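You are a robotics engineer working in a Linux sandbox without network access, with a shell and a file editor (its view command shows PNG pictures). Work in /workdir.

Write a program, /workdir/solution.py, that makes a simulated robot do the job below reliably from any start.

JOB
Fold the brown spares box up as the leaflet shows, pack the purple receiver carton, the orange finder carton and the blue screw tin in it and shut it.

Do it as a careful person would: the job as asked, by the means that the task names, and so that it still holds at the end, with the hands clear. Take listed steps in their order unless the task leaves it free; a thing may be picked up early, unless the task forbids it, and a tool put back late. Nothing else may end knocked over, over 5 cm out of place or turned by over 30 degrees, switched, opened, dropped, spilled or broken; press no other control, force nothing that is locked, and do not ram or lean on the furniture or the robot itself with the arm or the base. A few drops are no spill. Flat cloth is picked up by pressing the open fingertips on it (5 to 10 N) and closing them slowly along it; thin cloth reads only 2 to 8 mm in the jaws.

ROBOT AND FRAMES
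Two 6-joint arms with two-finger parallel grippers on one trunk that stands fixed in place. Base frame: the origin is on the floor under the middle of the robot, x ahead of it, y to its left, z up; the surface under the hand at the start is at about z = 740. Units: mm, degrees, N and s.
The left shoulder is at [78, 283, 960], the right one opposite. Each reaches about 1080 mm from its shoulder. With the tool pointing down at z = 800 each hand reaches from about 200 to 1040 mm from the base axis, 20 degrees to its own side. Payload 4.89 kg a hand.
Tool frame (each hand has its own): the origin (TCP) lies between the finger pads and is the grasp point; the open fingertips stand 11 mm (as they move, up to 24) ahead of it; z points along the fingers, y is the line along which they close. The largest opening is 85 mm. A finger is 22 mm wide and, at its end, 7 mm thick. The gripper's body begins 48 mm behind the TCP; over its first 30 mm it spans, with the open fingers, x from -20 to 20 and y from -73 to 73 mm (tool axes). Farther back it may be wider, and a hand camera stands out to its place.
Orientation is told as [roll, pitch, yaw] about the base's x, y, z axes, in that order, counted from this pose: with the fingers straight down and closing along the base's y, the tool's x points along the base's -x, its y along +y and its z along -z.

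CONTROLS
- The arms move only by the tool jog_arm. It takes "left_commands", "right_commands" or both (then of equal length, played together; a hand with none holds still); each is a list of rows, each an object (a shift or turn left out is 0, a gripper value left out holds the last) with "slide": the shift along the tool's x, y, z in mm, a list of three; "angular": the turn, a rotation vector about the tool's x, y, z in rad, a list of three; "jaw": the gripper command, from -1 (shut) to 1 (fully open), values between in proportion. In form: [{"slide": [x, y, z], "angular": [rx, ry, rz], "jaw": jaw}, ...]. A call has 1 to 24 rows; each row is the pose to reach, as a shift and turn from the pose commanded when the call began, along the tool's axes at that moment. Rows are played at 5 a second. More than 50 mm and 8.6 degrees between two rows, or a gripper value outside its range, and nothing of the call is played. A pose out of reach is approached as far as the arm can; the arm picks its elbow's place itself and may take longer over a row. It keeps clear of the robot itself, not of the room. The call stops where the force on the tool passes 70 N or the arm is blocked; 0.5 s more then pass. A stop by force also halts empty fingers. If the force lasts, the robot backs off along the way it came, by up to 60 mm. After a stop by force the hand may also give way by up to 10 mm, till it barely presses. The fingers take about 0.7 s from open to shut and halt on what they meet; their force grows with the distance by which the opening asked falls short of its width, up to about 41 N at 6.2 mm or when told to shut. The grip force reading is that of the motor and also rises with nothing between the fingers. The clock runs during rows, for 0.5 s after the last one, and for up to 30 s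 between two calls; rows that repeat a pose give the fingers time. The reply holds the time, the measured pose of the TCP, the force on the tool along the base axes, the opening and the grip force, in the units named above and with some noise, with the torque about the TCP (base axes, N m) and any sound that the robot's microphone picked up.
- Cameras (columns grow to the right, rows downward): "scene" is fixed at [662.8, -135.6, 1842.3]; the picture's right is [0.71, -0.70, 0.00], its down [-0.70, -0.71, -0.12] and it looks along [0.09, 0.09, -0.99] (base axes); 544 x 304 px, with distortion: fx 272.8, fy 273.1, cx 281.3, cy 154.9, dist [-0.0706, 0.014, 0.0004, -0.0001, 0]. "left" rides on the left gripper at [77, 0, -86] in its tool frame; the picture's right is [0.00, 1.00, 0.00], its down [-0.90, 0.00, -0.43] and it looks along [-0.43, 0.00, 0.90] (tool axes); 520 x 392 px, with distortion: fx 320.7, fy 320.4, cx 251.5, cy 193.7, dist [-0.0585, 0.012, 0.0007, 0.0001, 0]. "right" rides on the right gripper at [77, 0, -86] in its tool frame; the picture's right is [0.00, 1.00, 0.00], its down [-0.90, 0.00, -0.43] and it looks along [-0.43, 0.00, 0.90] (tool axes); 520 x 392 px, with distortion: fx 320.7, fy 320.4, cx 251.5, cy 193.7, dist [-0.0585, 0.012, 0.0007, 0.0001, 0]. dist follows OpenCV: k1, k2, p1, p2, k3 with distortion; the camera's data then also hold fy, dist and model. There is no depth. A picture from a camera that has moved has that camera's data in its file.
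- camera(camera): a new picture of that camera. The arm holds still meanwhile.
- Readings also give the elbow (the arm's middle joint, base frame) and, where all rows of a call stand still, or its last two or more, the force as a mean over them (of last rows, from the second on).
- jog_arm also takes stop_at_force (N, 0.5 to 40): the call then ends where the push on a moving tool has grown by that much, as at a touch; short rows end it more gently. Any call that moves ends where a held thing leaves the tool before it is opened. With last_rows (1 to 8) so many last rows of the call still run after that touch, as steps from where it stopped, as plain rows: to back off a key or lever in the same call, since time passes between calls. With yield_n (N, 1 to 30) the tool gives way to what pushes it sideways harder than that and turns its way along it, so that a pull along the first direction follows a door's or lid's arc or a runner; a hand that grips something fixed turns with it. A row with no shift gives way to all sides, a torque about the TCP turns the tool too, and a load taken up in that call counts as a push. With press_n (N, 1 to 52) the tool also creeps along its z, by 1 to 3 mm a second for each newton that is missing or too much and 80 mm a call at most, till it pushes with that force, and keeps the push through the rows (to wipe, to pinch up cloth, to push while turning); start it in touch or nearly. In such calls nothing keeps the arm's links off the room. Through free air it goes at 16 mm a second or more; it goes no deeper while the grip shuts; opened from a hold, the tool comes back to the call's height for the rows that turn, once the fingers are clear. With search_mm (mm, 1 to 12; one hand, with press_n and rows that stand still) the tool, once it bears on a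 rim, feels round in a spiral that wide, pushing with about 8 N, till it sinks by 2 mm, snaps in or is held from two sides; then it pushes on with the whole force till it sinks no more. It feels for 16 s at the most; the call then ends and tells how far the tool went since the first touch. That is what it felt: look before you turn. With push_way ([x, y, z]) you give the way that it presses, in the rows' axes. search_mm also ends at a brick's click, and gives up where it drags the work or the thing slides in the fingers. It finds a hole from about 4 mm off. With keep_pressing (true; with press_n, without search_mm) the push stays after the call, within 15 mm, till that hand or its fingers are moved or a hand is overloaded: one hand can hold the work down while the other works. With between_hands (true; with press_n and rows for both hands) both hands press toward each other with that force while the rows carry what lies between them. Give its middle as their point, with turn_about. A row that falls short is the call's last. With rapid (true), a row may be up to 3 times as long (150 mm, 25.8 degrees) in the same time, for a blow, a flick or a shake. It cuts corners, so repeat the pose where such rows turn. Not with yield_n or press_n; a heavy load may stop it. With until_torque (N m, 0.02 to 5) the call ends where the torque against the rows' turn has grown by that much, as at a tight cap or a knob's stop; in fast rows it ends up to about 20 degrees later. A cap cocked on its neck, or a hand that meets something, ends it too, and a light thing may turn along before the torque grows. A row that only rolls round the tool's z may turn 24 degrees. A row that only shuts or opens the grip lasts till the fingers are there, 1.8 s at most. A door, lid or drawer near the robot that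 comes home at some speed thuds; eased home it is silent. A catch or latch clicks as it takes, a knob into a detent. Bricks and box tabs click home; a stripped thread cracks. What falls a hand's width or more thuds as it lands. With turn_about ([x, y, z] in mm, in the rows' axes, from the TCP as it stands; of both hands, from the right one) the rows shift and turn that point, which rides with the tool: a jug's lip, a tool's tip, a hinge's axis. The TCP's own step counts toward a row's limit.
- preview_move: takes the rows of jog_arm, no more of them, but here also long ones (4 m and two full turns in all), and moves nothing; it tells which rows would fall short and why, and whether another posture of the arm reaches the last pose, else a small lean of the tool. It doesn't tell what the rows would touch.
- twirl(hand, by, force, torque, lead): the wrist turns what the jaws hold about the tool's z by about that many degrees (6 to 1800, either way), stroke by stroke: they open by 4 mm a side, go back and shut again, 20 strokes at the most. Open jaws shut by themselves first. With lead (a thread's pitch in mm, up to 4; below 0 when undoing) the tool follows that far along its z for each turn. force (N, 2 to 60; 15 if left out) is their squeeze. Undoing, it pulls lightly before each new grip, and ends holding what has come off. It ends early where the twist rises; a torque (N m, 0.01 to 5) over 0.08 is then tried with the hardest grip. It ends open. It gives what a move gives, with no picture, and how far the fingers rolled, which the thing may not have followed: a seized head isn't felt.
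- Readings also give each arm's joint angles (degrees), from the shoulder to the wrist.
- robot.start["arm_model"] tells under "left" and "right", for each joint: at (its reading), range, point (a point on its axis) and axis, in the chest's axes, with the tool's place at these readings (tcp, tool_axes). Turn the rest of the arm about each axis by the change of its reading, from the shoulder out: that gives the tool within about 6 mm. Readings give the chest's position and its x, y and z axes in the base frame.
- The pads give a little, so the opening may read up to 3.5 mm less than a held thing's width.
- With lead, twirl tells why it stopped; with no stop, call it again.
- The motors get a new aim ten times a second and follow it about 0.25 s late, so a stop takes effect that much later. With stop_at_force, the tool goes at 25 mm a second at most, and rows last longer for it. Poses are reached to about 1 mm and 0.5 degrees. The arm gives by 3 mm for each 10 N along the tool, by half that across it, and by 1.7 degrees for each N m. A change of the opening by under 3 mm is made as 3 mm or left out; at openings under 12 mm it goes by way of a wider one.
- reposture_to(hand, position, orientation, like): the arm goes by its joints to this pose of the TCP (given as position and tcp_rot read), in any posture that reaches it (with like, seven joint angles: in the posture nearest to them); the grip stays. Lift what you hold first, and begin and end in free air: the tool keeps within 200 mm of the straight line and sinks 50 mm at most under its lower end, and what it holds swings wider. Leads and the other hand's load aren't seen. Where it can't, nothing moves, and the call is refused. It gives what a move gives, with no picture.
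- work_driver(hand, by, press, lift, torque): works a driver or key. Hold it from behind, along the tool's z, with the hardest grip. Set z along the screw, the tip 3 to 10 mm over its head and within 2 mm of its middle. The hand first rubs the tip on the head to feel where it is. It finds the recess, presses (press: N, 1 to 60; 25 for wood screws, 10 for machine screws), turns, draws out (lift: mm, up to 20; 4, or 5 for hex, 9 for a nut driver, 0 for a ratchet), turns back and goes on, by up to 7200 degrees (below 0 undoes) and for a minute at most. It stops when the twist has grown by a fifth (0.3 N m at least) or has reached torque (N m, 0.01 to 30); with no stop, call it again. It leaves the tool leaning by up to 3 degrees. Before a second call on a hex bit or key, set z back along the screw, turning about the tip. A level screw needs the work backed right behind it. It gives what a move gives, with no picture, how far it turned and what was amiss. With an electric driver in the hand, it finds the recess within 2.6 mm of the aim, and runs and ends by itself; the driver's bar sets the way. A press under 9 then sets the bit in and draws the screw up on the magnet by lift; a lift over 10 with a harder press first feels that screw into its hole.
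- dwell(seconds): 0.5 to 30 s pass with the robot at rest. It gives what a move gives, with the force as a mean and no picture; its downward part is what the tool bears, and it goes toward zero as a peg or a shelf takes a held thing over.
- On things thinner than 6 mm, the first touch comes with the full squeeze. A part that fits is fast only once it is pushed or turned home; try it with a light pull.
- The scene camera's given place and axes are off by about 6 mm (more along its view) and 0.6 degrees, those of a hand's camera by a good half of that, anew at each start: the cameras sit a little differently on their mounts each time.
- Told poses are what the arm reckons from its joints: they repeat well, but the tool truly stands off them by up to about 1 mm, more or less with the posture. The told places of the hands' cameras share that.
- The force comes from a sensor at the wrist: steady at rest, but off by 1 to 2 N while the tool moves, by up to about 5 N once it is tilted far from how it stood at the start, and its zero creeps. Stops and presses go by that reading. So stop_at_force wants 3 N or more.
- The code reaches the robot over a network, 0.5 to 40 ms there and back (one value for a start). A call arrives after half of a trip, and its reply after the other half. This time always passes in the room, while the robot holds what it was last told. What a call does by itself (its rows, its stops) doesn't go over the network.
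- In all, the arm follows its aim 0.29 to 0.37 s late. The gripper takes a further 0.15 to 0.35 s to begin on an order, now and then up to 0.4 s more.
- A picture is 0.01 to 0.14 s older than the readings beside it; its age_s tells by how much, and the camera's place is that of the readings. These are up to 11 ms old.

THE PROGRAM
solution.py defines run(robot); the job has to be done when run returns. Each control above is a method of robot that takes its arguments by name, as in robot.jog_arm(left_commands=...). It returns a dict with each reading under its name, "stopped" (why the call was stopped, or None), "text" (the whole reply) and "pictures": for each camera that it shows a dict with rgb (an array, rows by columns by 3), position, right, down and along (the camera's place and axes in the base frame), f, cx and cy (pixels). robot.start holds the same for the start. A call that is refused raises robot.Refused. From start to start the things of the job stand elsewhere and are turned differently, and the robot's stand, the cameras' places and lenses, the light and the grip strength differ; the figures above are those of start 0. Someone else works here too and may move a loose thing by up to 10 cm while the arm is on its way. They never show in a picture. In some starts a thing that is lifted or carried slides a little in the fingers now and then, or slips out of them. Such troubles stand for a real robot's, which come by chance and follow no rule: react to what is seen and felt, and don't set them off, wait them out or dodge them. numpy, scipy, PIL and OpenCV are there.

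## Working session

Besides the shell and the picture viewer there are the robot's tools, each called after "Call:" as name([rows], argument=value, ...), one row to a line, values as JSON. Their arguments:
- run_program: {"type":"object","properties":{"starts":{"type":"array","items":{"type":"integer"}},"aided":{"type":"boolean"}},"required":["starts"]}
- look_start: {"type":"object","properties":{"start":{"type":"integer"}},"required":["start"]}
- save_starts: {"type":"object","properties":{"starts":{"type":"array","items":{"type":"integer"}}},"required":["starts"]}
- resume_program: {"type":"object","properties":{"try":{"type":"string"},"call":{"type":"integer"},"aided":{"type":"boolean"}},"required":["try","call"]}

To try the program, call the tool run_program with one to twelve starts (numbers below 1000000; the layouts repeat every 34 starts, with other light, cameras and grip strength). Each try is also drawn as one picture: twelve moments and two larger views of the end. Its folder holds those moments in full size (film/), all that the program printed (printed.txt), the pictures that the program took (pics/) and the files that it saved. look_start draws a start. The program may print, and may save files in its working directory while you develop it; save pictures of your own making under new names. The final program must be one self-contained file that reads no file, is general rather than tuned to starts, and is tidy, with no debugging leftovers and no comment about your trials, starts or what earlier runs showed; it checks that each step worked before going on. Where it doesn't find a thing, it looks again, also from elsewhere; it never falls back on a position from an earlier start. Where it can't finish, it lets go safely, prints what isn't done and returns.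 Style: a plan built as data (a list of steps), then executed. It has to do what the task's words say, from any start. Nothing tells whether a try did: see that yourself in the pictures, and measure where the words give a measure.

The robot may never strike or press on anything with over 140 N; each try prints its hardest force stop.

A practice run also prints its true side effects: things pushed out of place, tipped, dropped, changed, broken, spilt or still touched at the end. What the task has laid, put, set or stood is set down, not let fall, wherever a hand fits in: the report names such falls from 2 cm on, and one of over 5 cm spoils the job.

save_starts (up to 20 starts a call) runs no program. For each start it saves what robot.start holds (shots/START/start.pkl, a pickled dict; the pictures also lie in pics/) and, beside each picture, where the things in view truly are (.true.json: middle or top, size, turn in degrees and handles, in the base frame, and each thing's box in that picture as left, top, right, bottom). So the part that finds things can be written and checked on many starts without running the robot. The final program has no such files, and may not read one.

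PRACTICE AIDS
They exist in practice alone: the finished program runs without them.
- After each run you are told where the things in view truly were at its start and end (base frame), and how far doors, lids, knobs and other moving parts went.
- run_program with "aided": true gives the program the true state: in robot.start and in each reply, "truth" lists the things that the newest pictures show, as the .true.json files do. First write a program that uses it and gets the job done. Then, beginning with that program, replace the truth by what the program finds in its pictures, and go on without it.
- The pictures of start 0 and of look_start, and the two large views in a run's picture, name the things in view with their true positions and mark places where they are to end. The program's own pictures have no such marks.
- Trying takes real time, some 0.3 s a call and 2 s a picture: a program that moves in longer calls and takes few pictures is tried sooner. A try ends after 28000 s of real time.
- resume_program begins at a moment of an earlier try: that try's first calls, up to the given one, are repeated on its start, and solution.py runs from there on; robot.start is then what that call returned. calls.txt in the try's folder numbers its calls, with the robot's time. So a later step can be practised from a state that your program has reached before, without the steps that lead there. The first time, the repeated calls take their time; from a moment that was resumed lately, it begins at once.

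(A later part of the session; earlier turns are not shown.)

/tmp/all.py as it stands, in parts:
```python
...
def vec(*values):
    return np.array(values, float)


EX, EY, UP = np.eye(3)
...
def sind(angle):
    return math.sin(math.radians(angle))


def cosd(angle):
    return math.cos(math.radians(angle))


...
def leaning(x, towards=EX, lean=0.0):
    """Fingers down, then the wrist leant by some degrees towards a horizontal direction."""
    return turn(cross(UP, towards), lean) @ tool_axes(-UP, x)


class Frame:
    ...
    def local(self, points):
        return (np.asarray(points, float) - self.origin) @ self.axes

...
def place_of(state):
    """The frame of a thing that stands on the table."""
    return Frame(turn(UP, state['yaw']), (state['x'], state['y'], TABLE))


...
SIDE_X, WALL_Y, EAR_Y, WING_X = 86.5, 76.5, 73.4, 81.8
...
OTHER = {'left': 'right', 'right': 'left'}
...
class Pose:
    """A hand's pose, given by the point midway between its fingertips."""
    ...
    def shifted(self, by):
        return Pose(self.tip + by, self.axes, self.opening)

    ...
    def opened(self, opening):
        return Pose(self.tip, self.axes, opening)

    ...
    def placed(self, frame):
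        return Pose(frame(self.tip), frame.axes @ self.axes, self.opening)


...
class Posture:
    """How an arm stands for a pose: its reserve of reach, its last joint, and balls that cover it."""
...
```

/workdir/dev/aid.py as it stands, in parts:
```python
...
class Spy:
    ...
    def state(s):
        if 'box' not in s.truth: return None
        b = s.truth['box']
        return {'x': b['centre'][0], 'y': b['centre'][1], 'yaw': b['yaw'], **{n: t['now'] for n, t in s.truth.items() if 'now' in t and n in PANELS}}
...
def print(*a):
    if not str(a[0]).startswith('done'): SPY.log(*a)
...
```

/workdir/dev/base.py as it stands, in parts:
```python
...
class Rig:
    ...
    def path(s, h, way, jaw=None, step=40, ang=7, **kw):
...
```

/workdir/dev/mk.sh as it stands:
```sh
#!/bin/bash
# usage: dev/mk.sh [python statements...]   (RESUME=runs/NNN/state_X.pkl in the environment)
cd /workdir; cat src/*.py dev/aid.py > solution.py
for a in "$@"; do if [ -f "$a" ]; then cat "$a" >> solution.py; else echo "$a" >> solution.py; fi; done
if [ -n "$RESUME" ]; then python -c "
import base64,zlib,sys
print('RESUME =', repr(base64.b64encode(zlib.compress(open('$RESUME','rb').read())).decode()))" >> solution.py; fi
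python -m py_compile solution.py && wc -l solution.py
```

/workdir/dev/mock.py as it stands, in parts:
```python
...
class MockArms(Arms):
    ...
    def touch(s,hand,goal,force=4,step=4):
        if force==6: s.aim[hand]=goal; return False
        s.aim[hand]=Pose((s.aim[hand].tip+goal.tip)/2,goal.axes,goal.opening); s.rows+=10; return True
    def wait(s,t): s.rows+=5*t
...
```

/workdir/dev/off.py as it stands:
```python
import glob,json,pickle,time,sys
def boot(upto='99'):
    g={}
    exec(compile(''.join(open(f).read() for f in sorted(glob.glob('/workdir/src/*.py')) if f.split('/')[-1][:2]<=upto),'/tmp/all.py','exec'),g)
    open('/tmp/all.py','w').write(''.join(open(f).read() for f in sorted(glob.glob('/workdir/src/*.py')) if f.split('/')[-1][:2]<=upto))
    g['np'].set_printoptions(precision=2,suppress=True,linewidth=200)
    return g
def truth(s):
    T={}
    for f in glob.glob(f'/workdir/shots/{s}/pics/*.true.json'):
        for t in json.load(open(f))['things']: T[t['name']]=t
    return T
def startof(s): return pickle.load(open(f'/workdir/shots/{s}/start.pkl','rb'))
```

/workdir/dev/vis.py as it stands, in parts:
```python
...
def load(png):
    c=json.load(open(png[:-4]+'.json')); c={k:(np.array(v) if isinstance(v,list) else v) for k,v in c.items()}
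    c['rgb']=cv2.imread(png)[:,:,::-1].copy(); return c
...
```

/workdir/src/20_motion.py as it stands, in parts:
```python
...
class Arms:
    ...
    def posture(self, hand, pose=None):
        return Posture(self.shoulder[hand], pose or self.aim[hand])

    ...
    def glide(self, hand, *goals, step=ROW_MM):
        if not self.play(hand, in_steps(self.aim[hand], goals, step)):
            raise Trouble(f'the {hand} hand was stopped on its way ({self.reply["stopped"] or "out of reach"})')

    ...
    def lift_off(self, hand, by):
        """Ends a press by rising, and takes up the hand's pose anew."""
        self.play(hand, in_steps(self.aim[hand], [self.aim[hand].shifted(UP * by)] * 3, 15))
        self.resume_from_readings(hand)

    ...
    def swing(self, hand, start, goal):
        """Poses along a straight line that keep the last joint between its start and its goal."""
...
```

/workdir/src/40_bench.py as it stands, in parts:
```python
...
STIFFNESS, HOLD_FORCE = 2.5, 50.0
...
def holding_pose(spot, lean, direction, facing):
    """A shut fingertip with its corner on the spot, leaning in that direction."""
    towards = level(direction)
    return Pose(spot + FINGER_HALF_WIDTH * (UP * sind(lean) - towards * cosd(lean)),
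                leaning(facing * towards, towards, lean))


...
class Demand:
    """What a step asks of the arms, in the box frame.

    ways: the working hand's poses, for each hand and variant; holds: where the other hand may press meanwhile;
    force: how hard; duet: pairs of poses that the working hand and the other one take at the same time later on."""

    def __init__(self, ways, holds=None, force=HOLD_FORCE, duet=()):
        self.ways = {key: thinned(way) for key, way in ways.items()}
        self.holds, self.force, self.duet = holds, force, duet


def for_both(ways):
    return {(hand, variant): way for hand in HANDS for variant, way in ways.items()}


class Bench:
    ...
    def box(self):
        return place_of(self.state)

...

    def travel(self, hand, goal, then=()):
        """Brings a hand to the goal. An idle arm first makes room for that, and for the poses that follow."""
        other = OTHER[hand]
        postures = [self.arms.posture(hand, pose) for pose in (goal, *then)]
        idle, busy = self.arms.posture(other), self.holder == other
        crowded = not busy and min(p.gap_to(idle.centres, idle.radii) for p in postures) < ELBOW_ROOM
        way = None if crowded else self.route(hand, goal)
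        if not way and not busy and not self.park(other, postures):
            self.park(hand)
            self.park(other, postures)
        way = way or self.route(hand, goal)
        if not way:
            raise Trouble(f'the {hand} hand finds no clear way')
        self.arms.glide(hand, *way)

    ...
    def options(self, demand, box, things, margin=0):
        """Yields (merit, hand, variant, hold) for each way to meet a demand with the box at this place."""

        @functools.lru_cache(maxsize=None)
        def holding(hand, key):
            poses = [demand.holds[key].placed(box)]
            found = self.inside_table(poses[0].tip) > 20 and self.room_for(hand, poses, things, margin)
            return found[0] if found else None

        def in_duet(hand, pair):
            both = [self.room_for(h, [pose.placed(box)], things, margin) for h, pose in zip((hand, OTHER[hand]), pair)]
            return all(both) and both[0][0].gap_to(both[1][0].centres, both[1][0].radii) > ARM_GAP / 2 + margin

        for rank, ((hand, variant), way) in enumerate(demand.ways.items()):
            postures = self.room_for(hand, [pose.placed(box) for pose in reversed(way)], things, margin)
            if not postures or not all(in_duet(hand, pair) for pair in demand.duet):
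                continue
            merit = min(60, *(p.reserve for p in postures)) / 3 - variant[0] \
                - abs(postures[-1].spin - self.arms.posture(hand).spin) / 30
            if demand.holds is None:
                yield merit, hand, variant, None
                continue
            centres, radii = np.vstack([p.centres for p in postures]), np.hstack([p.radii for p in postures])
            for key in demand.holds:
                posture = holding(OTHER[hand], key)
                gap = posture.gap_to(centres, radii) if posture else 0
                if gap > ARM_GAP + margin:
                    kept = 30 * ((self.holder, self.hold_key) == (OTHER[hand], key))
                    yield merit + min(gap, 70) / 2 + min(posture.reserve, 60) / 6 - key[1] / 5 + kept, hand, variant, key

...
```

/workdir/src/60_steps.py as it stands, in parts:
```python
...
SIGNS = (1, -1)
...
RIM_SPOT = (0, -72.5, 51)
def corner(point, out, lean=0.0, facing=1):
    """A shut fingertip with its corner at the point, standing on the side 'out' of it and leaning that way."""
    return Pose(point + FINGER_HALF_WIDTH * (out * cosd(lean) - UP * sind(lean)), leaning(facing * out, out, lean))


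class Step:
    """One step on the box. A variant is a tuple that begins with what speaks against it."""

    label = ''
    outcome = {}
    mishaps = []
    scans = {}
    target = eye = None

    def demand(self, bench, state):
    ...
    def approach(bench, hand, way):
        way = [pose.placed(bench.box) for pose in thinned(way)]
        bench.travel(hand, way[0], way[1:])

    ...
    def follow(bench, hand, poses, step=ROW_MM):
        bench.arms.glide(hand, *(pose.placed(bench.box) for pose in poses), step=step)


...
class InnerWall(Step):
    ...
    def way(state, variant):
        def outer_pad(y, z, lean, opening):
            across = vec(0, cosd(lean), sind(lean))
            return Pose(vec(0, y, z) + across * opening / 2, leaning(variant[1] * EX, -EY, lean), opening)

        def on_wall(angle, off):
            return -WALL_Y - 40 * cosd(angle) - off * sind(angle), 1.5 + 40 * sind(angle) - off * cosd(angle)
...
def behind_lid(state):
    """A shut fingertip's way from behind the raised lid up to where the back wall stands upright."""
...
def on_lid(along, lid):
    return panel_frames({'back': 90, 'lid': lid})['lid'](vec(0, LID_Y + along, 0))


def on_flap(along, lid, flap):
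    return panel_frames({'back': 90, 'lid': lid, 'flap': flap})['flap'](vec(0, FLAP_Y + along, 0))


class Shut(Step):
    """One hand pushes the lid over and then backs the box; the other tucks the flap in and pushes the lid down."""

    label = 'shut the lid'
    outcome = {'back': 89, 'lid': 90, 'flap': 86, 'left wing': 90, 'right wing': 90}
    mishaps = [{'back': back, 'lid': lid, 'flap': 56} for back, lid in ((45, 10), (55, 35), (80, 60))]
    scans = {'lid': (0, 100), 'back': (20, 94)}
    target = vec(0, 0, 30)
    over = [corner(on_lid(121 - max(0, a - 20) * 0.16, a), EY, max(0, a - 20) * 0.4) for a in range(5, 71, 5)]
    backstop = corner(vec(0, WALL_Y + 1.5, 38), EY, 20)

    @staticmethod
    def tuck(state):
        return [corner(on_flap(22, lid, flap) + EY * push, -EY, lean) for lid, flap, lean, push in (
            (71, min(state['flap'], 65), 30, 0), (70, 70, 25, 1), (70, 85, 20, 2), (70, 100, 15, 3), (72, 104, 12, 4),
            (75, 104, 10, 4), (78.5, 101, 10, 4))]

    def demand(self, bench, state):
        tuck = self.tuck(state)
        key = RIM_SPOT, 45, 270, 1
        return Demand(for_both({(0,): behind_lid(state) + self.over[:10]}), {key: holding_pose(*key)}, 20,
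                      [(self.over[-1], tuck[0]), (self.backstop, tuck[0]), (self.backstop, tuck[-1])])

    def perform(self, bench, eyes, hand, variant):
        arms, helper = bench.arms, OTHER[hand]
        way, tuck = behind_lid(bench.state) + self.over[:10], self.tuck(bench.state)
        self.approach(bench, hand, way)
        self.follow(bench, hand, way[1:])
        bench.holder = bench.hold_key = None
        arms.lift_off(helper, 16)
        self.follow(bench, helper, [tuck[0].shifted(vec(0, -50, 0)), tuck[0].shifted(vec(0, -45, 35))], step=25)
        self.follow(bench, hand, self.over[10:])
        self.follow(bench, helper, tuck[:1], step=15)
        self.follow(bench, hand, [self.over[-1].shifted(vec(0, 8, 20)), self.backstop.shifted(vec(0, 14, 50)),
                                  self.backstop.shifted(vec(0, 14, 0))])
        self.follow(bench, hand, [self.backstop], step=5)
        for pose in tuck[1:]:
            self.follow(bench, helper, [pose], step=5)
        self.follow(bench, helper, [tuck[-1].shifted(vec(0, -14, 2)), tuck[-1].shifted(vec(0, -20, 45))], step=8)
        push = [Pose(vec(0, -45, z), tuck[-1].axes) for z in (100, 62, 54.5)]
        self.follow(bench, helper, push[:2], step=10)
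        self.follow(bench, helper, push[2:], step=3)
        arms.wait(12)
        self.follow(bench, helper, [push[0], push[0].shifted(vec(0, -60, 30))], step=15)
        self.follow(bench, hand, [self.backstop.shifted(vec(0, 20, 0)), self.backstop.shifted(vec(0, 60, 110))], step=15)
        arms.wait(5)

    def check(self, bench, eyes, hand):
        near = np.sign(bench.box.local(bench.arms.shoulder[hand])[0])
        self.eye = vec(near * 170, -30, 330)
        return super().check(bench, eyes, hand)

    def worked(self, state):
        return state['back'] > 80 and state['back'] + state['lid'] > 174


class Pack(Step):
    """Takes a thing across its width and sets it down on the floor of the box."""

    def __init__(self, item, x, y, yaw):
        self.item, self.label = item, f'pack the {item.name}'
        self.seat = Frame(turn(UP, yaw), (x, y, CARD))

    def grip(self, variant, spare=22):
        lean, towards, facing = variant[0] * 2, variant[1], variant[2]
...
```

View /workdir/runs/052_start19/film.png

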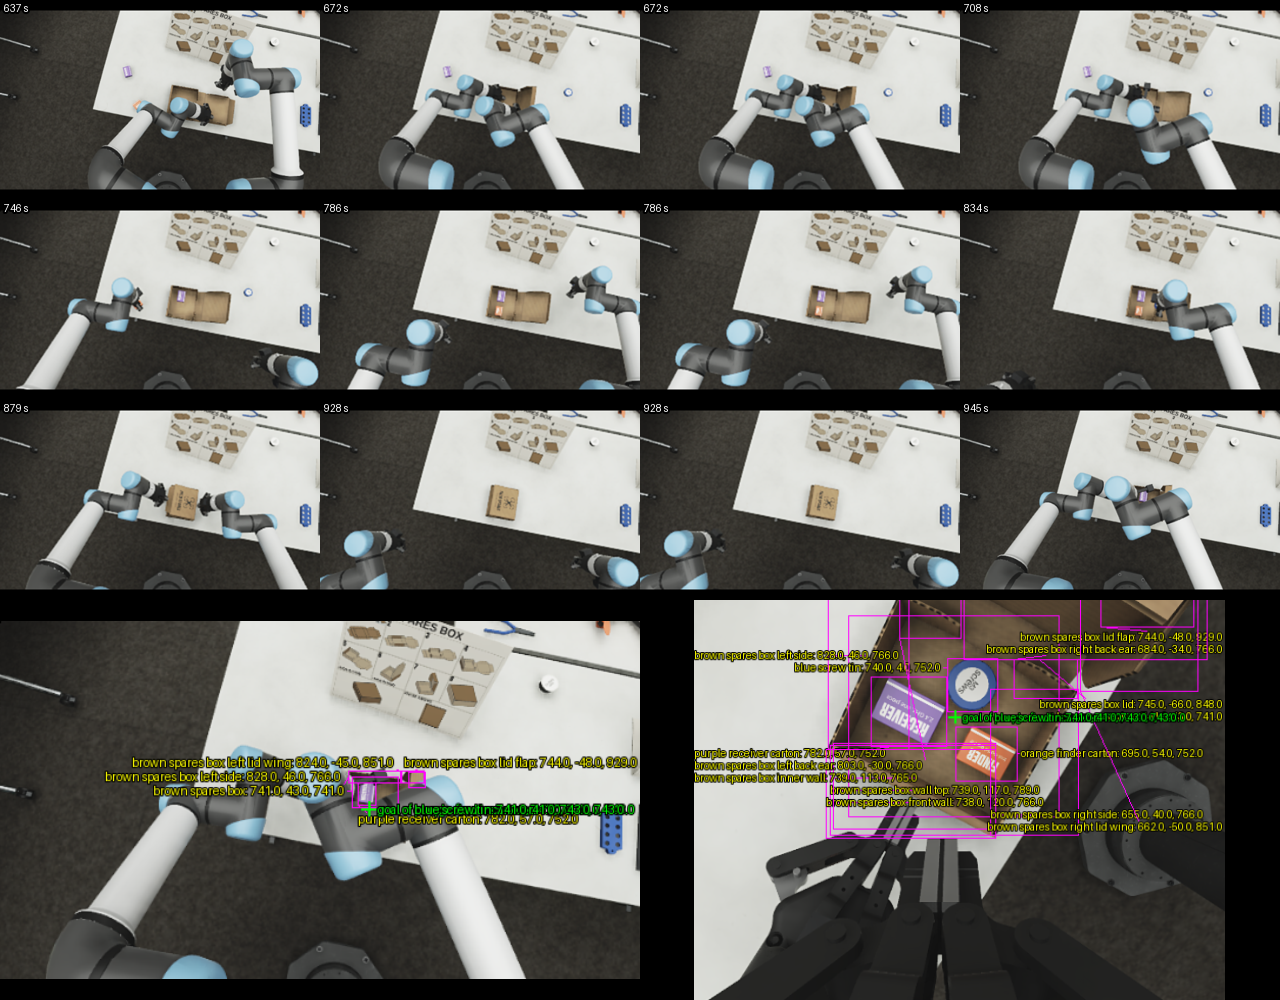

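```bash
cd /workdir && cat > dev/ed.py <<'E'
def sub(f,a,b,n=1):
    f='/workdir/'+f; s=open(f).read(); assert s.count(a)>=1,(f,a); open(f,'w').write(s.replace(a,b) if n==0 else s.replace(a,b,n))
def between(f,a,b,new):
    f='/workdir/'+f; s=open(f).read(); i=s.index(a); j=s.index(b,i) if b else len(s); open(f,'w').write(s[:i]+new+s[j:])
E
PYTHONPATH=dev python - <<'E'
from ed import *
sub('src/60_steps.py','''class Step:
''','''def front_pad(facing, y, z, lean, opening):
    """Open fingers that close along the box's y and lean to its front, with the front pad's tip at (y, z)."""
    across = vec(0, cosd(lean), sind(lean))
    return Pose(vec(0, y, z) + across * opening / 2, leaning(facing * EX, -EY, lean), opening)


class Step:
''')
sub('src/60_steps.py','''        def outer_pad(y, z, lean, opening):
            across = vec(0, cosd(lean), sind(lean))
            return Pose(vec(0, y, z) + across * opening / 2, leaning(variant[1] * EX, -EY, lean), opening)

''','''        outer_pad = functools.partial(front_pad, variant[1])

''')
between('src/60_steps.py','class Shut(Step):','class Pack(Step):','''class Shut(Step):
    """One hand pushes the lid over and then backs the box. The other tucks the flap in with its front fingertip
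    and pushes the lid down with the rear one."""

    label = 'shut the lid'
    outcome = {'back': 88, 'lid': 91, 'flap': 86, 'left wing': 90, 'right wing': 90}
    mishaps = [{'back': back, 'lid': lid, 'flap': 56} for back, lid in ((45, 10), (50, 40))]
    scans = {'lid': (0, 100), 'back': (20, 94)}
    target = vec(0, 0, 30)
    over = [corner(on_lid(121 - max(0, a - 20) * 0.16, a), EY, max(0, a - 20) * 0.4) for a in range(5, 71, 5)]
    backstop = corner(vec(0, WALL_Y + 1.5, 38), EY, 20)

    @staticmethod
    def ajar(state):
        """Whether the flap already rests on the front wall."""
        return state['back'] + state['lid'] > 155

    def tuck(self, state, facing):
        stroke = [(71, min(state['flap'], 65), 0, 30, 34), (70, 70, 1, 32, 34), (70, 85, 2, 36, 38),
                  (70, 100, 3, 40, 42), (72, 104, 4, 40, 42), (75, 104, 4, 38, 42), (77.5, 102, 4, 36, 42)]
        if self.ajar(state):
            stroke = [(73, 88, -3, 40, 42), (73, 106, 4, 40, 42), (75, 106, 4, 38, 42), (77.5, 104, 4, 36, 42)]
        return [front_pad(facing, *(on_flap(22, lid, flap) + EY * push)[1:], lean, opening)
                for lid, flap, push, lean, opening in stroke]

    def demand(self, bench, state):
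        duets = {}
        for facing in SIGNS:
            tuck = self.tuck(state, facing)
            duets[0, facing] = [(self.backstop, pose) for pose in (tuck[0], tuck[-1], front_pad(facing, -75, 57, -8, 54))]
        if self.ajar(state):
            return Demand(for_both(dict.fromkeys(duets, [self.backstop])), duets=duets)
        for facing in SIGNS:
            duets[0, facing].append((self.over[-1], self.tuck(state, facing)[0]))
        key = RIM_SPOT, 45, 270, 1
        return Demand(for_both(dict.fromkeys(duets, behind_lid(state) + self.over[:10])),
                      {key: holding_pose(*key)}, 20, duets)

    def push_over(self, bench, hand, first):
        """Brings the lid down to where the other hand, which lets go of the rim meanwhile, takes the flap."""
        arms, helper = bench.arms, OTHER[hand]
        way = behind_lid(bench.state) + self.over[:10]
        self.approach(bench, hand, way)
        self.follow(bench, hand, way[1:])
        bench.holder = bench.hold_key = None
        arms.lift_off(helper, 16)
        arms.glide(helper, arms.aim[helper].shifted(bench.box.axes @ vec(0, -70, 10)), step=25)
        self.follow(bench, hand, self.over[10:])
        arms.glide(helper, *arms.swing(helper, arms.aim[helper], first.shifted(vec(0, -45, 35)).placed(bench.box)))
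        self.follow(bench, helper, [first], step=15)
        self.follow(bench, hand, [self.over[-1].shifted(vec(0, 8, 20)), self.backstop.shifted(vec(0, 14, 50))])

    def perform(self, bench, eyes, hand, variant):
        arms, helper, facing = bench.arms, OTHER[hand], variant[1]
        tuck = self.tuck(bench.state, facing)
        if self.ajar(bench.state):
            self.approach(bench, helper, [tuck[0].shifted(vec(0, -30, 30)), tuck[0]])
            self.follow(bench, helper, tuck[:1], step=15)
            bench.travel(hand, self.backstop.shifted(vec(0, 14, 50)).placed(bench.box), park=False)
        else:
            self.push_over(bench, hand, tuck[0])
        self.follow(bench, hand, [self.backstop.shifted(vec(0, 14, 0))])
        self.follow(bench, hand, [self.backstop], step=5)
        for pose in tuck[1:]:
            self.follow(bench, helper, [pose] * 2, step=5)
        y, z = on_flap(22, 77.5, 102)[1:] + (4, 0)
        jammed = arms.touch(helper, front_pad(facing, y, z, 12, 42).placed(bench.box), 9, 2)
        if not jammed:
            self.follow(bench, helper, [front_pad(facing, y - 12, z - 2, 12, 54)] * 3)
            jammed = arms.touch(helper, front_pad(facing, -75, 57.5, -8, 54).placed(bench.box), 12, 2)
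            arms.wait(12)
        up = arms.aim[helper].opened(54).shifted(bench.box.axes @ vec(0, -4, 40))
        arms.glide(helper, up, up.shifted(bench.box.axes @ vec(0, -70, 30)), step=15)
        self.follow(bench, hand, [self.backstop.shifted(vec(0, 20, 0)), self.backstop.shifted(vec(0, 60, 110))], step=15)
        arms.wait(5)

    def check(self, bench, eyes, hand):
        near = np.sign(bench.box.local(bench.arms.shoulder[hand])[0])
        self.eye = vec(near * 170, -30, 330)
        return super().check(bench, eyes, hand)

    def worked(self, state):
        return state['back'] > 80 and state['back'] + state['lid'] > 174


''')
sub('src/40_bench.py','force: how hard; duet: pairs of poses that the working hand and the other one take at the same time later on."""','force: how hard; duets: for each variant, pairs of poses that the two hands take at the same time later on."""')
sub('src/40_bench.py','force=HOLD_FORCE, duet=()):','force=HOLD_FORCE, duets=None):')
sub('src/40_bench.py','self.holds, self.force, self.duet = holds, force, duet','self.holds, self.force, self.duets = holds, force, duets or {}')
sub('src/40_bench.py','for pair in demand.duet)','for pair in demand.duets.get(variant, ()))')
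sub('src/40_bench.py','def travel(self, hand, goal, then=()):','def travel(self, hand, goal, then=(), park=True):')
sub('src/40_bench.py','self.arms.posture(other), self.holder == other','self.arms.posture(other), self.holder == other or not park')
E
RESUME=runs/051_start19/state_466.pkl dev/mk.sh "OVERRIDE=True; ATTEMPTS=2" && export OMP_NUM_THREADS=1 OPENBLAS_NUM_THREADS=1 && python dev/mock.py 19v | tail -c 300
```

```text
1931 solution.py
, 1) iL(0, 1)((0, 35, 3.0), 42, 90, 1) tR(0, -1)None fR(0, 1)((30, 150, 3.0), 42, 270, 1) lwR(0, -1)((50, 170, 3.0), 42, 300, 1) rwR(0, 1)((-50, 170, 3.0), 42, 270, 1) rR(0, 30, 70, 1, 1)((-30, 0, 3.0), 42, 270, 1) bR(0,)((-30, 0, 3.0), 42, 270, 1) pL(0, 1, -1)None pL(0, 1, -1)None pR(0, 1, 1)None Traceback (most recent call last):
  File "/workdir/dev/mock.py", line 51, in go
    execute(b,e,plan); res='OK'
    ~~~~~~~^^^^^^^^^^
  File "/tmp/all.py", line 1794, in execute
    step, demand, option = choose(bench, eyes, plan[0], sum(plan[1:], []))
                           ~~~~~~^^^^^^^^^^^^^^^^^^^^^^^^^^^^^^^^^^^^^^^^^
  File "/tmp/all.py", line 1766, in choose
    move_box(bench, eyes, stage + later)
    ~~~~~~~~^^^^^^^^^^^^^^^^^^^^^^^^^^^^
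  File "/workdir/dev/mock.py", line 43, in move
    a.tag='move'; o=dict(b.state); t=time.time(); mb(b,e,steps); log.append('MOVE(%.0f,%.0f,%.0f;%.0fs)'%(*(b.state[k]-o[k] for k in ('x','y','yaw')),time.time()-t))
                                                  ~~^^^^^^^^^^^
  File "/tmp/all.py", line 1737, in move_box
    raise Trouble('there is no place on the table where the arms can go on with the box')
Trouble: there is no place on the table where the arms can go on with the box
```

Call:
resume_program(try="051_start19", call=466, aided=true)

```text
start 19: the program ran to its end; ended at 847 s after 0 calls; force stops 0; side effects: none; picture: runs/053_start19/film.png
truly, at the start (base frame, mm): brown spares box middle [778.0, 56.0, 741.0], turned 178.0 degrees; purple receiver carton middle [867.0, 408.0, 749.0], turned 27.0 degrees; brown spares box inside top [778.0, 54.0, 743.0], turned 178.0 degrees; orange finder carton middle [685.0, 304.0, 749.0], turned 140.0 degrees; blue screw tin middle [878.0, -311.0, 749.0], turned 46.0 degrees; brown spares box right lid wing middle [672.0, -140.0, 741.0], turned to 0.0 degrees (shut 90.0, open 0.0); brown spares box right back ear middle [665.0, -41.0, 741.0], turned to 0.0 degrees (shut 90.0, open 0.0); brown spares box lid middle [772.0, -140.0, 741.0], turned to 0.0 degrees (shut 90.0, open 0.0); brown spares box right side middle [668.0, 59.0, 741.0], turned to 0.0 degrees (shut 90.0, open 0.0); brown spares box back wall middle [775.0, -45.0, 741.0], turned to -0.0 degrees (shut 90.0, open 0.0); brown spares box lid flap middle [769.0, -231.0, 741.0], turned to 0.0 degrees (shut 90.0, open 0.0); brown spares box right front ear middle [671.0, 162.0, 741.0], turned to -0.0 degrees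 (shut 90.0, open 0.0); brown spares box inner wall middle [783.0, 211.0, 741.0], turned to 0.0 degrees (shut 90.0, open 0.0); brown spares box left lid wing middle [872.0, -147.0, 741.0], turned to 0.0 degrees (shut 90.0, open 0.0)
truly, at the end (base frame, mm): brown spares box middle [739.0, 58.0, 741.0], turned -179.0 degrees; purple receiver carton middle [780.0, 69.0, 752.0], turned 1.0 degrees; brown spares box inside top [739.0, 56.0, 743.0], turned -179.0 degrees; orange finder carton middle [693.0, 68.0, 752.0], turned 1.0 degrees; blue screw tin middle [738.0, 16.0, 752.0], turned 75.0 degrees; brown spares box wall top middle [738.0, 131.0, 789.0], turned to 91.4 degrees (shut 90.0, open 0.0); brown spares box right side middle [652.0, 56.0, 766.0], turned to 89.3 degrees (shut 90.0, open 0.0); brown spares box right lid wing middle [659.0, -108.0, 829.0], turned to 89.5 degrees (shut 90.0, open 0.0); brown spares box inner wall middle [738.0, 127.0, 766.0], turned to 87.7 degrees (shut 90.0, open 0.0); brown spares box right back ear middle [680.0, -19.0, 766.0], turned to 84.8 degrees (shut 90.0, open 0.0); brown spares box front wall middle [737.0, 134.0, 766.0], turned to 89.4 degrees (shut 90.0, open 0.0); brown spares box lid middle [742.0, -115.0, 813.0], turned to -0.3 degrees (shut 90.0, open 0.0); brown spares box lid flap middle [743.0, -171.0, 874.0], turned to 58.0 degrees (shut 90.0, open 0.0); brown spares box left lid wing middle [821.0, -106.0, 829.0], turned to 97.9 degrees (shut 90.0, open 0.0); brown spares box back wall middle [740.0, -38.0, 756.0], turned to 36.7 degrees (shut 90.0, open 0.0); brown spares box left side middle [826.0, 59.0, 766.0], turned to 89.3 degrees (shut 90.0, open 0.0)
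truly, parts that move: brown spares box right lid wing turns from 90 (shut) to 0 (open) degrees: 0 at the start, 0 to 89.5 on the way, 89.5 at the end; brown spares box right back ear turns from 90 (shut) to 0 (open) degrees: 0 at the start, 0 to 84.8 on the way, 84.8 at the end; brown spares box lid turns from 90 (shut) to 0 (open) degrees: 0 at the start, -0.3 to 0 on the way, -0.3 at the end; brown spares box right side turns from 90 (shut) to 0 (open) degrees: 0 at the start, 0 to 89.3 on the way, 89.3 at the end; brown spares box back wall turns from 90 (shut) to 0 (open) degrees: -0 at the start, -0 to 36.7 on the way, 36.7 at the end; brown spares box lid flap turns from 90 (shut) to 0 (open) degrees: 0 at the start, 0 to 58 on the way, 58 at the end; brown spares box right front ear turns from 90 (shut) to 0 (open) degrees: -0 at the start, -0 to -0 on the way, -0 at the end; brown spares box inner wall turns from 90 (shut) to 0 (open) degrees: 0 at the start, 0 to 87.7 on the way, 87.7 at the end
```

```bash
cd /workdir; cat runs/053_start19/log.txt; tail -n +10 runs/053_start19/trace.txt
```

```text
[466 847s] move
Stopped: there is no place on the table where the arms can go on with the box. Not done: shut the lid
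end: 466 calls 847s cpu 5s back=37 flap=58 front=89 inner=88 ls=89 lw=98 rbe=85 rs=89 rw=90 top=91tail: cannot open 'runs/053_start19/trace.txt' for reading: No such file or directory
```

```bash
cd /workdir && cat > /tmp/t2.py <<'E'
import sys; sys.path.insert(0,'/workdir/dev')
from off import *
globals().update(boot())
sv=pickle.load(open('/workdir/runs/051_start19/state_466.pkl','rb')); st=sv['state']; box=place_of(st)
sh={'left':vec(78,283,960),'right':vec(78,-283,960)}
d=Shut().demand(None,st)
for v,ps in d.duets.items():
    for a,b in ps:
        A,B=Posture(sh['right'],a.placed(box)),Posture(sh['left'],b.placed(box))
        D=cdist(A.centres,B.centres)-A.radii[:,None]-B.radii; i,j=np.unravel_index(D.argmin(),D.shape)
        print(v,round(D.min(),1),i,j,box.local(A.centres[i]),box.local(B.centres[j]),round(B.spin),round(B.reserve))
E
python /tmp/t2.py
```

```text
(0, 1) 107.8 28 18 [  0.    85.47 166.72] [  0.   -58.63 152.03] -9 264
(0, 1) 96.1 28 18 [  0.    85.47 166.72] [ -0.   -43.37 133.23] -10 270
(0, 1) 35.3 28 21 [  0.    85.47 166.72] [ -0.    18.41 139.62] 8 230
(0, 1) 7.3 28 21 [  0.   -21.7  218.47] [  0.   -61.47 198.95] -9 264
(0, -1) 107.8 28 12 [  0.    85.47 166.72] [  0.   -58.63 152.03] 171 264
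(0, -1) 96.1 28 12 [  0.    85.47 166.72] [ -0.   -43.37 133.23] 170 270
(0, -1) 35.3 28 15 [  0.    85.47 166.72] [ -0.    18.41 139.62] -172 230
(0, -1) 7.3 28 15 [  0.   -21.7  218.47] [  0.   -61.47 198.95] 171 264
```

```bash
cd /workdir && PYTHONPATH=dev python - <<'E'
from ed import *
sub('src/60_steps.py',"(71, min(state['flap'], 65), 0, 30, 34), (70, 70, 1, 32, 34), (70, 85, 2, 36, 38)","(71, min(state['flap'], 65), 0, 38, 34), (70, 70, 1, 38, 34), (70, 85, 2, 40, 38)")
sub('src/60_steps.py',"max(0, a - 20) * 0.4) for a","max(0, a - 20) * 0.44) for a")
E
python /tmp/t2.py | head -4; RESUME=runs/051_start19/state_466.pkl dev/mk.sh "OVERRIDE=True; ATTEMPTS=2" && export OMP_NUM_THREADS=1 OPENBLAS_NUM_THREADS=1 && python dev/mock.py 19 | tail -c 300
```

```text
(0, 1) 117.3 28 18 [  0.    85.47 166.72] [  0.   -68.31 153.91] -13 267
(0, 1) 96.1 28 18 [  0.    85.47 166.72] [ -0.   -43.37 133.23] -10 270
(0, 1) 35.3 28 21 [  0.    85.47 166.72] [ -0.    18.41 139.62] 8 230
(0, 1) 22.7 0 9 [  3.5  -22.48  92.98] [  6.   -50.76 111.15] -13 267
1931 solution.py
19 (778 56 178) OK sim788 cpu12 pics41 rsL MOVE(0,-180,-15;3s) lsR lbeR rfeL rbeR MOVE(-30,90,15;1s) lfeL fL iL tR fR lwR rwR rR bR pL pL pR sR 
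```

Call:
resume_program(try="051_start19", call=466, aided=true)

```text
start 19: the program ran to its end; ended at 927 s after 36 calls; force stops 0; side effects: none; picture: runs/054_start19/film.png
truly, at the start (base frame, mm): brown spares box middle [778.0, 56.0, 741.0], turned 178.0 degrees; purple receiver carton middle [867.0, 408.0, 749.0], turned 27.0 degrees; brown spares box inside top [778.0, 54.0, 743.0], turned 178.0 degrees; orange finder carton middle [685.0, 304.0, 749.0], turned 140.0 degrees; blue screw tin middle [878.0, -311.0, 749.0], turned 46.0 degrees; brown spares box right lid wing middle [672.0, -140.0, 741.0], turned to 0.0 degrees (shut 90.0, open 0.0); brown spares box right back ear middle [665.0, -41.0, 741.0], turned to 0.0 degrees (shut 90.0, open 0.0); brown spares box lid middle [772.0, -140.0, 741.0], turned to 0.0 degrees (shut 90.0, open 0.0); brown spares box right side middle [668.0, 59.0, 741.0], turned to 0.0 degrees (shut 90.0, open 0.0); brown spares box back wall middle [775.0, -45.0, 741.0], turned to -0.0 degrees (shut 90.0, open 0.0); brown spares box lid flap middle [769.0, -231.0, 741.0], turned to 0.0 degrees (shut 90.0, open 0.0); brown spares box right front ear middle [671.0, 162.0, 741.0], turned to -0.0 degrees (shut 90.0, open 0.0); brown spares box inner wall middle [783.0, 211.0, 741.0], turned to 0.0 degrees (shut 90.0, open 0.0); brown spares box left lid wing middle [872.0, -147.0, 741.0], turned to 0.0 degrees (shut 90.0, open 0.0)
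truly, at the end (base frame, mm): brown spares box inside top [739.0, 56.0, 743.0], turned -179.0 degrees; brown spares box right lid wing middle [657.0, 52.0, 770.0], turned to 89.5 degrees (shut 90.0, open 0.0); brown spares box right side middle [652.0, 56.0, 766.0], turned to 89.4 degrees (shut 90.0, open 0.0); brown spares box wall top middle [738.0, 131.0, 789.0], turned to 91.4 degrees (shut 90.0, open 0.0); brown spares box lid middle [739.0, 51.0, 788.0], turned to 93.5 degrees (shut 90.0, open 0.0); brown spares box lid flap middle [738.0, 123.0, 768.0], turned to 86.1 degrees (shut 90.0, open 0.0); brown spares box inner wall middle [738.0, 128.0, 766.0], turned to 87.7 degrees (shut 90.0, open 0.0); brown spares box front wall middle [738.0, 135.0, 766.0], turned to 89.4 degrees (shut 90.0, open 0.0); brown spares box back wall middle [740.0, -20.0, 766.0], turned to 87.4 degrees (shut 90.0, open 0.0); brown spares box left lid wing middle [819.0, 55.0, 770.0], turned to 97.2 degrees (shut 90.0, open 0.0); brown spares box left side middle [826.0, 59.0, 766.0], turned to 89.4 degrees (shut 90.0, open 0.0)
truly, parts that move: brown spares box right lid wing turns from 90 (shut) to 0 (open) degrees: 0 at the start, 0 to 89.5 on the way, 89.5 at the end; brown spares box right back ear turns from 90 (shut) to 0 (open) degrees: 0 at the start, 0 to 90 on the way, 89.4 at the end; brown spares box lid turns from 90 (shut) to 0 (open) degrees: 0 at the start, -0.3 to 93.5 on the way, 93.5 at the end; brown spares box right side turns from 90 (shut) to 0 (open) degrees: 0 at the start, 0 to 89.4 on the way, 89.4 at the end; brown spares box back wall turns from 90 (shut) to 0 (open) degrees: -0 at the start, -0 to 90.5 on the way, 87.4 at the end; brown spares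 box lid flap turns from 90 (shut) to 0 (open) degrees: 0 at the start, 0 to 101.3 on the way, 86.1 at the end; brown spares box right front ear turns from 90 (shut) to 0 (open) degrees: -0 at the start, -0 to -0 on the way, -0 at the end; brown spares box inner wall turns from 90 (shut) to 0 (open) degrees: 0 at the start, 0 to 87.7 on the way, 87.7 at the end
```

```bash
cd /workdir; cat runs/054_start19/log.txt; tail -n +10 runs/054_start19/trace.txt
```

```text
[466 847s] shut the lid ('right', (0, 1), ((0, -72.5, 51), 45, 270, 1))
  see#0 r ok d=(1.2 1.1 0.2) top 85/91 0.3s 
  see#1 r ok d=(1.2 1.0 0.3) top 84/91 back 88/87 lid 95/94 flap 57/86 lw 90/97 1.3s 
  -> True back=87 lid=94 flap=86 lw=97 rw=90
The box is folded, packed and shut.
end: 502 calls 927s cpu 2s back=87 flap=86 front=89 inner=88 lbe=89 ls=89 lw=97 lid=94 rbe=89 rs=89 rw=90 top=91
477 870s L0 tip[ -0.1 -65.   58.6] F[ 1.5 -0.1 19.6] op0.0/14 R21 tip[  0.2   0.5 122.5] F[0.2 1.8 1.6] op0.0/19  back=90 lid=49 rbe=90
478 872s L4 tip[  1.4 -65.   66.1] F[-0.4 -0.3  0.7] op0.0/18  top=92
479 873s L3 tip[   2.1 -135.    75.5] F[-0.3  0.1  0.1] op0.0/18  lid=48
480 874s R4 tip[  0.2 -18.1  85.2] F[0.8 0.8 2.5] op0.0/14  lid=69
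481 878s L14 tip[  -0.3 -108.3  129.6] F[-1.1  0.3  0. ] op34.8/0  
482 880s L4 tip[ -0.2 -63.9  94.4] F[-1.1 -1.3  0.7] op35.1/0  flap=66 lid=70 top=91
483 882s R4 tip[  0.2 102.9  84. ] F[0.3 0.5 0.6] op0.0/19  back=89 lbe=90
484 884s R2 tip[  0.8 103.   34.3] F[0.  0.4 0.8] op0.0/20  back=88
485 885s R3 tip[ 0.4 89.7 34.4] F[-0.1  0.9  0.5] op0.0/20  
486 886s L2 tip[  0.2 -59.   93.8] F[ 0.6 -1.2  1. ] op35.1/1  back=87 flap=69 lbe=89 lid=72 rbe=89
487 888s L3 tip[ -0.2 -52.8  91.9] F[-1.1 -1.8  1.5] op38.4/0  flap=82
488 889s L3 tip[ -0.1 -44.9  91.6] F[-0.3 -2.7  0.8] op42.8/1  back=86 flap=95
489 890s L3 tip[ -0.1 -43.2  86. ] F[ 0.2 -3.   2.8] op42.8/1  flap=101 lid=74
490 892s L3 tip[ -0.1 -43.5  77.9] F[-0.9 -3.8  1.5] op42.8/2  lid=77
491 893s L3 tip[  0.1 -44.8  71.9] F[-0.5 -2.7  2.1] op42.8/1  flap=100 lid=79
492 895s L5 tip[ -0.5 -41.7  64.4] F[ 0.1 -3.3  0.3] op43.5/2 stop_=9  flap=95 lid=84
493 897s L3 tip[ -0.5 -46.9  63. ] F[0.8 0.  0.8] op54.7/0  back=87 flap=92
494 898s L5 tip[ -0.5 -48.2  54.2] F[-0.  -1.1  0.5] op54.3/0 stop_=12  back=88 flap=86 lw=97 lid=94
495 911s L0 tip[ -0.4 -48.3  54.2] F[-0.  -0.6 -0.1] op54.7/0 R0 tip[ 0.5 89.4 34.5] F[0.  0.6 1. ] op0.0/20 secon=12  back=87
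496 913s L9 tip[  -0.  -122.3  123.9] F[-0.4  0.3 -0.8] op54.7/0  
497 916s R10 tip[  0.4 149.5 144.8] F[-0.1  1.   0.9] op0.0/19  
498 921s L0 tip[  -0.1 -122.1  123.8] F[-0.3  0.4 -0.6] op54.7/0 R0 tip[  0.5 149.2 144.5] F[-0.   0.9  0.6] op0.0/20 secon=5  
499 924s L11 tip[ 280.2 -427.9  199.2] F[-0.1 -0.4 -0.4] op54.7/0  
500 927s R8 tip[125.8 -61.3 207.8] F[-0.5 -0.8 -0.4] op0.0/19  
501 927s R1 tip[125.8 -62.1 207. ] F[-0.9 -0.8 -0.1] op0.0/19  
```

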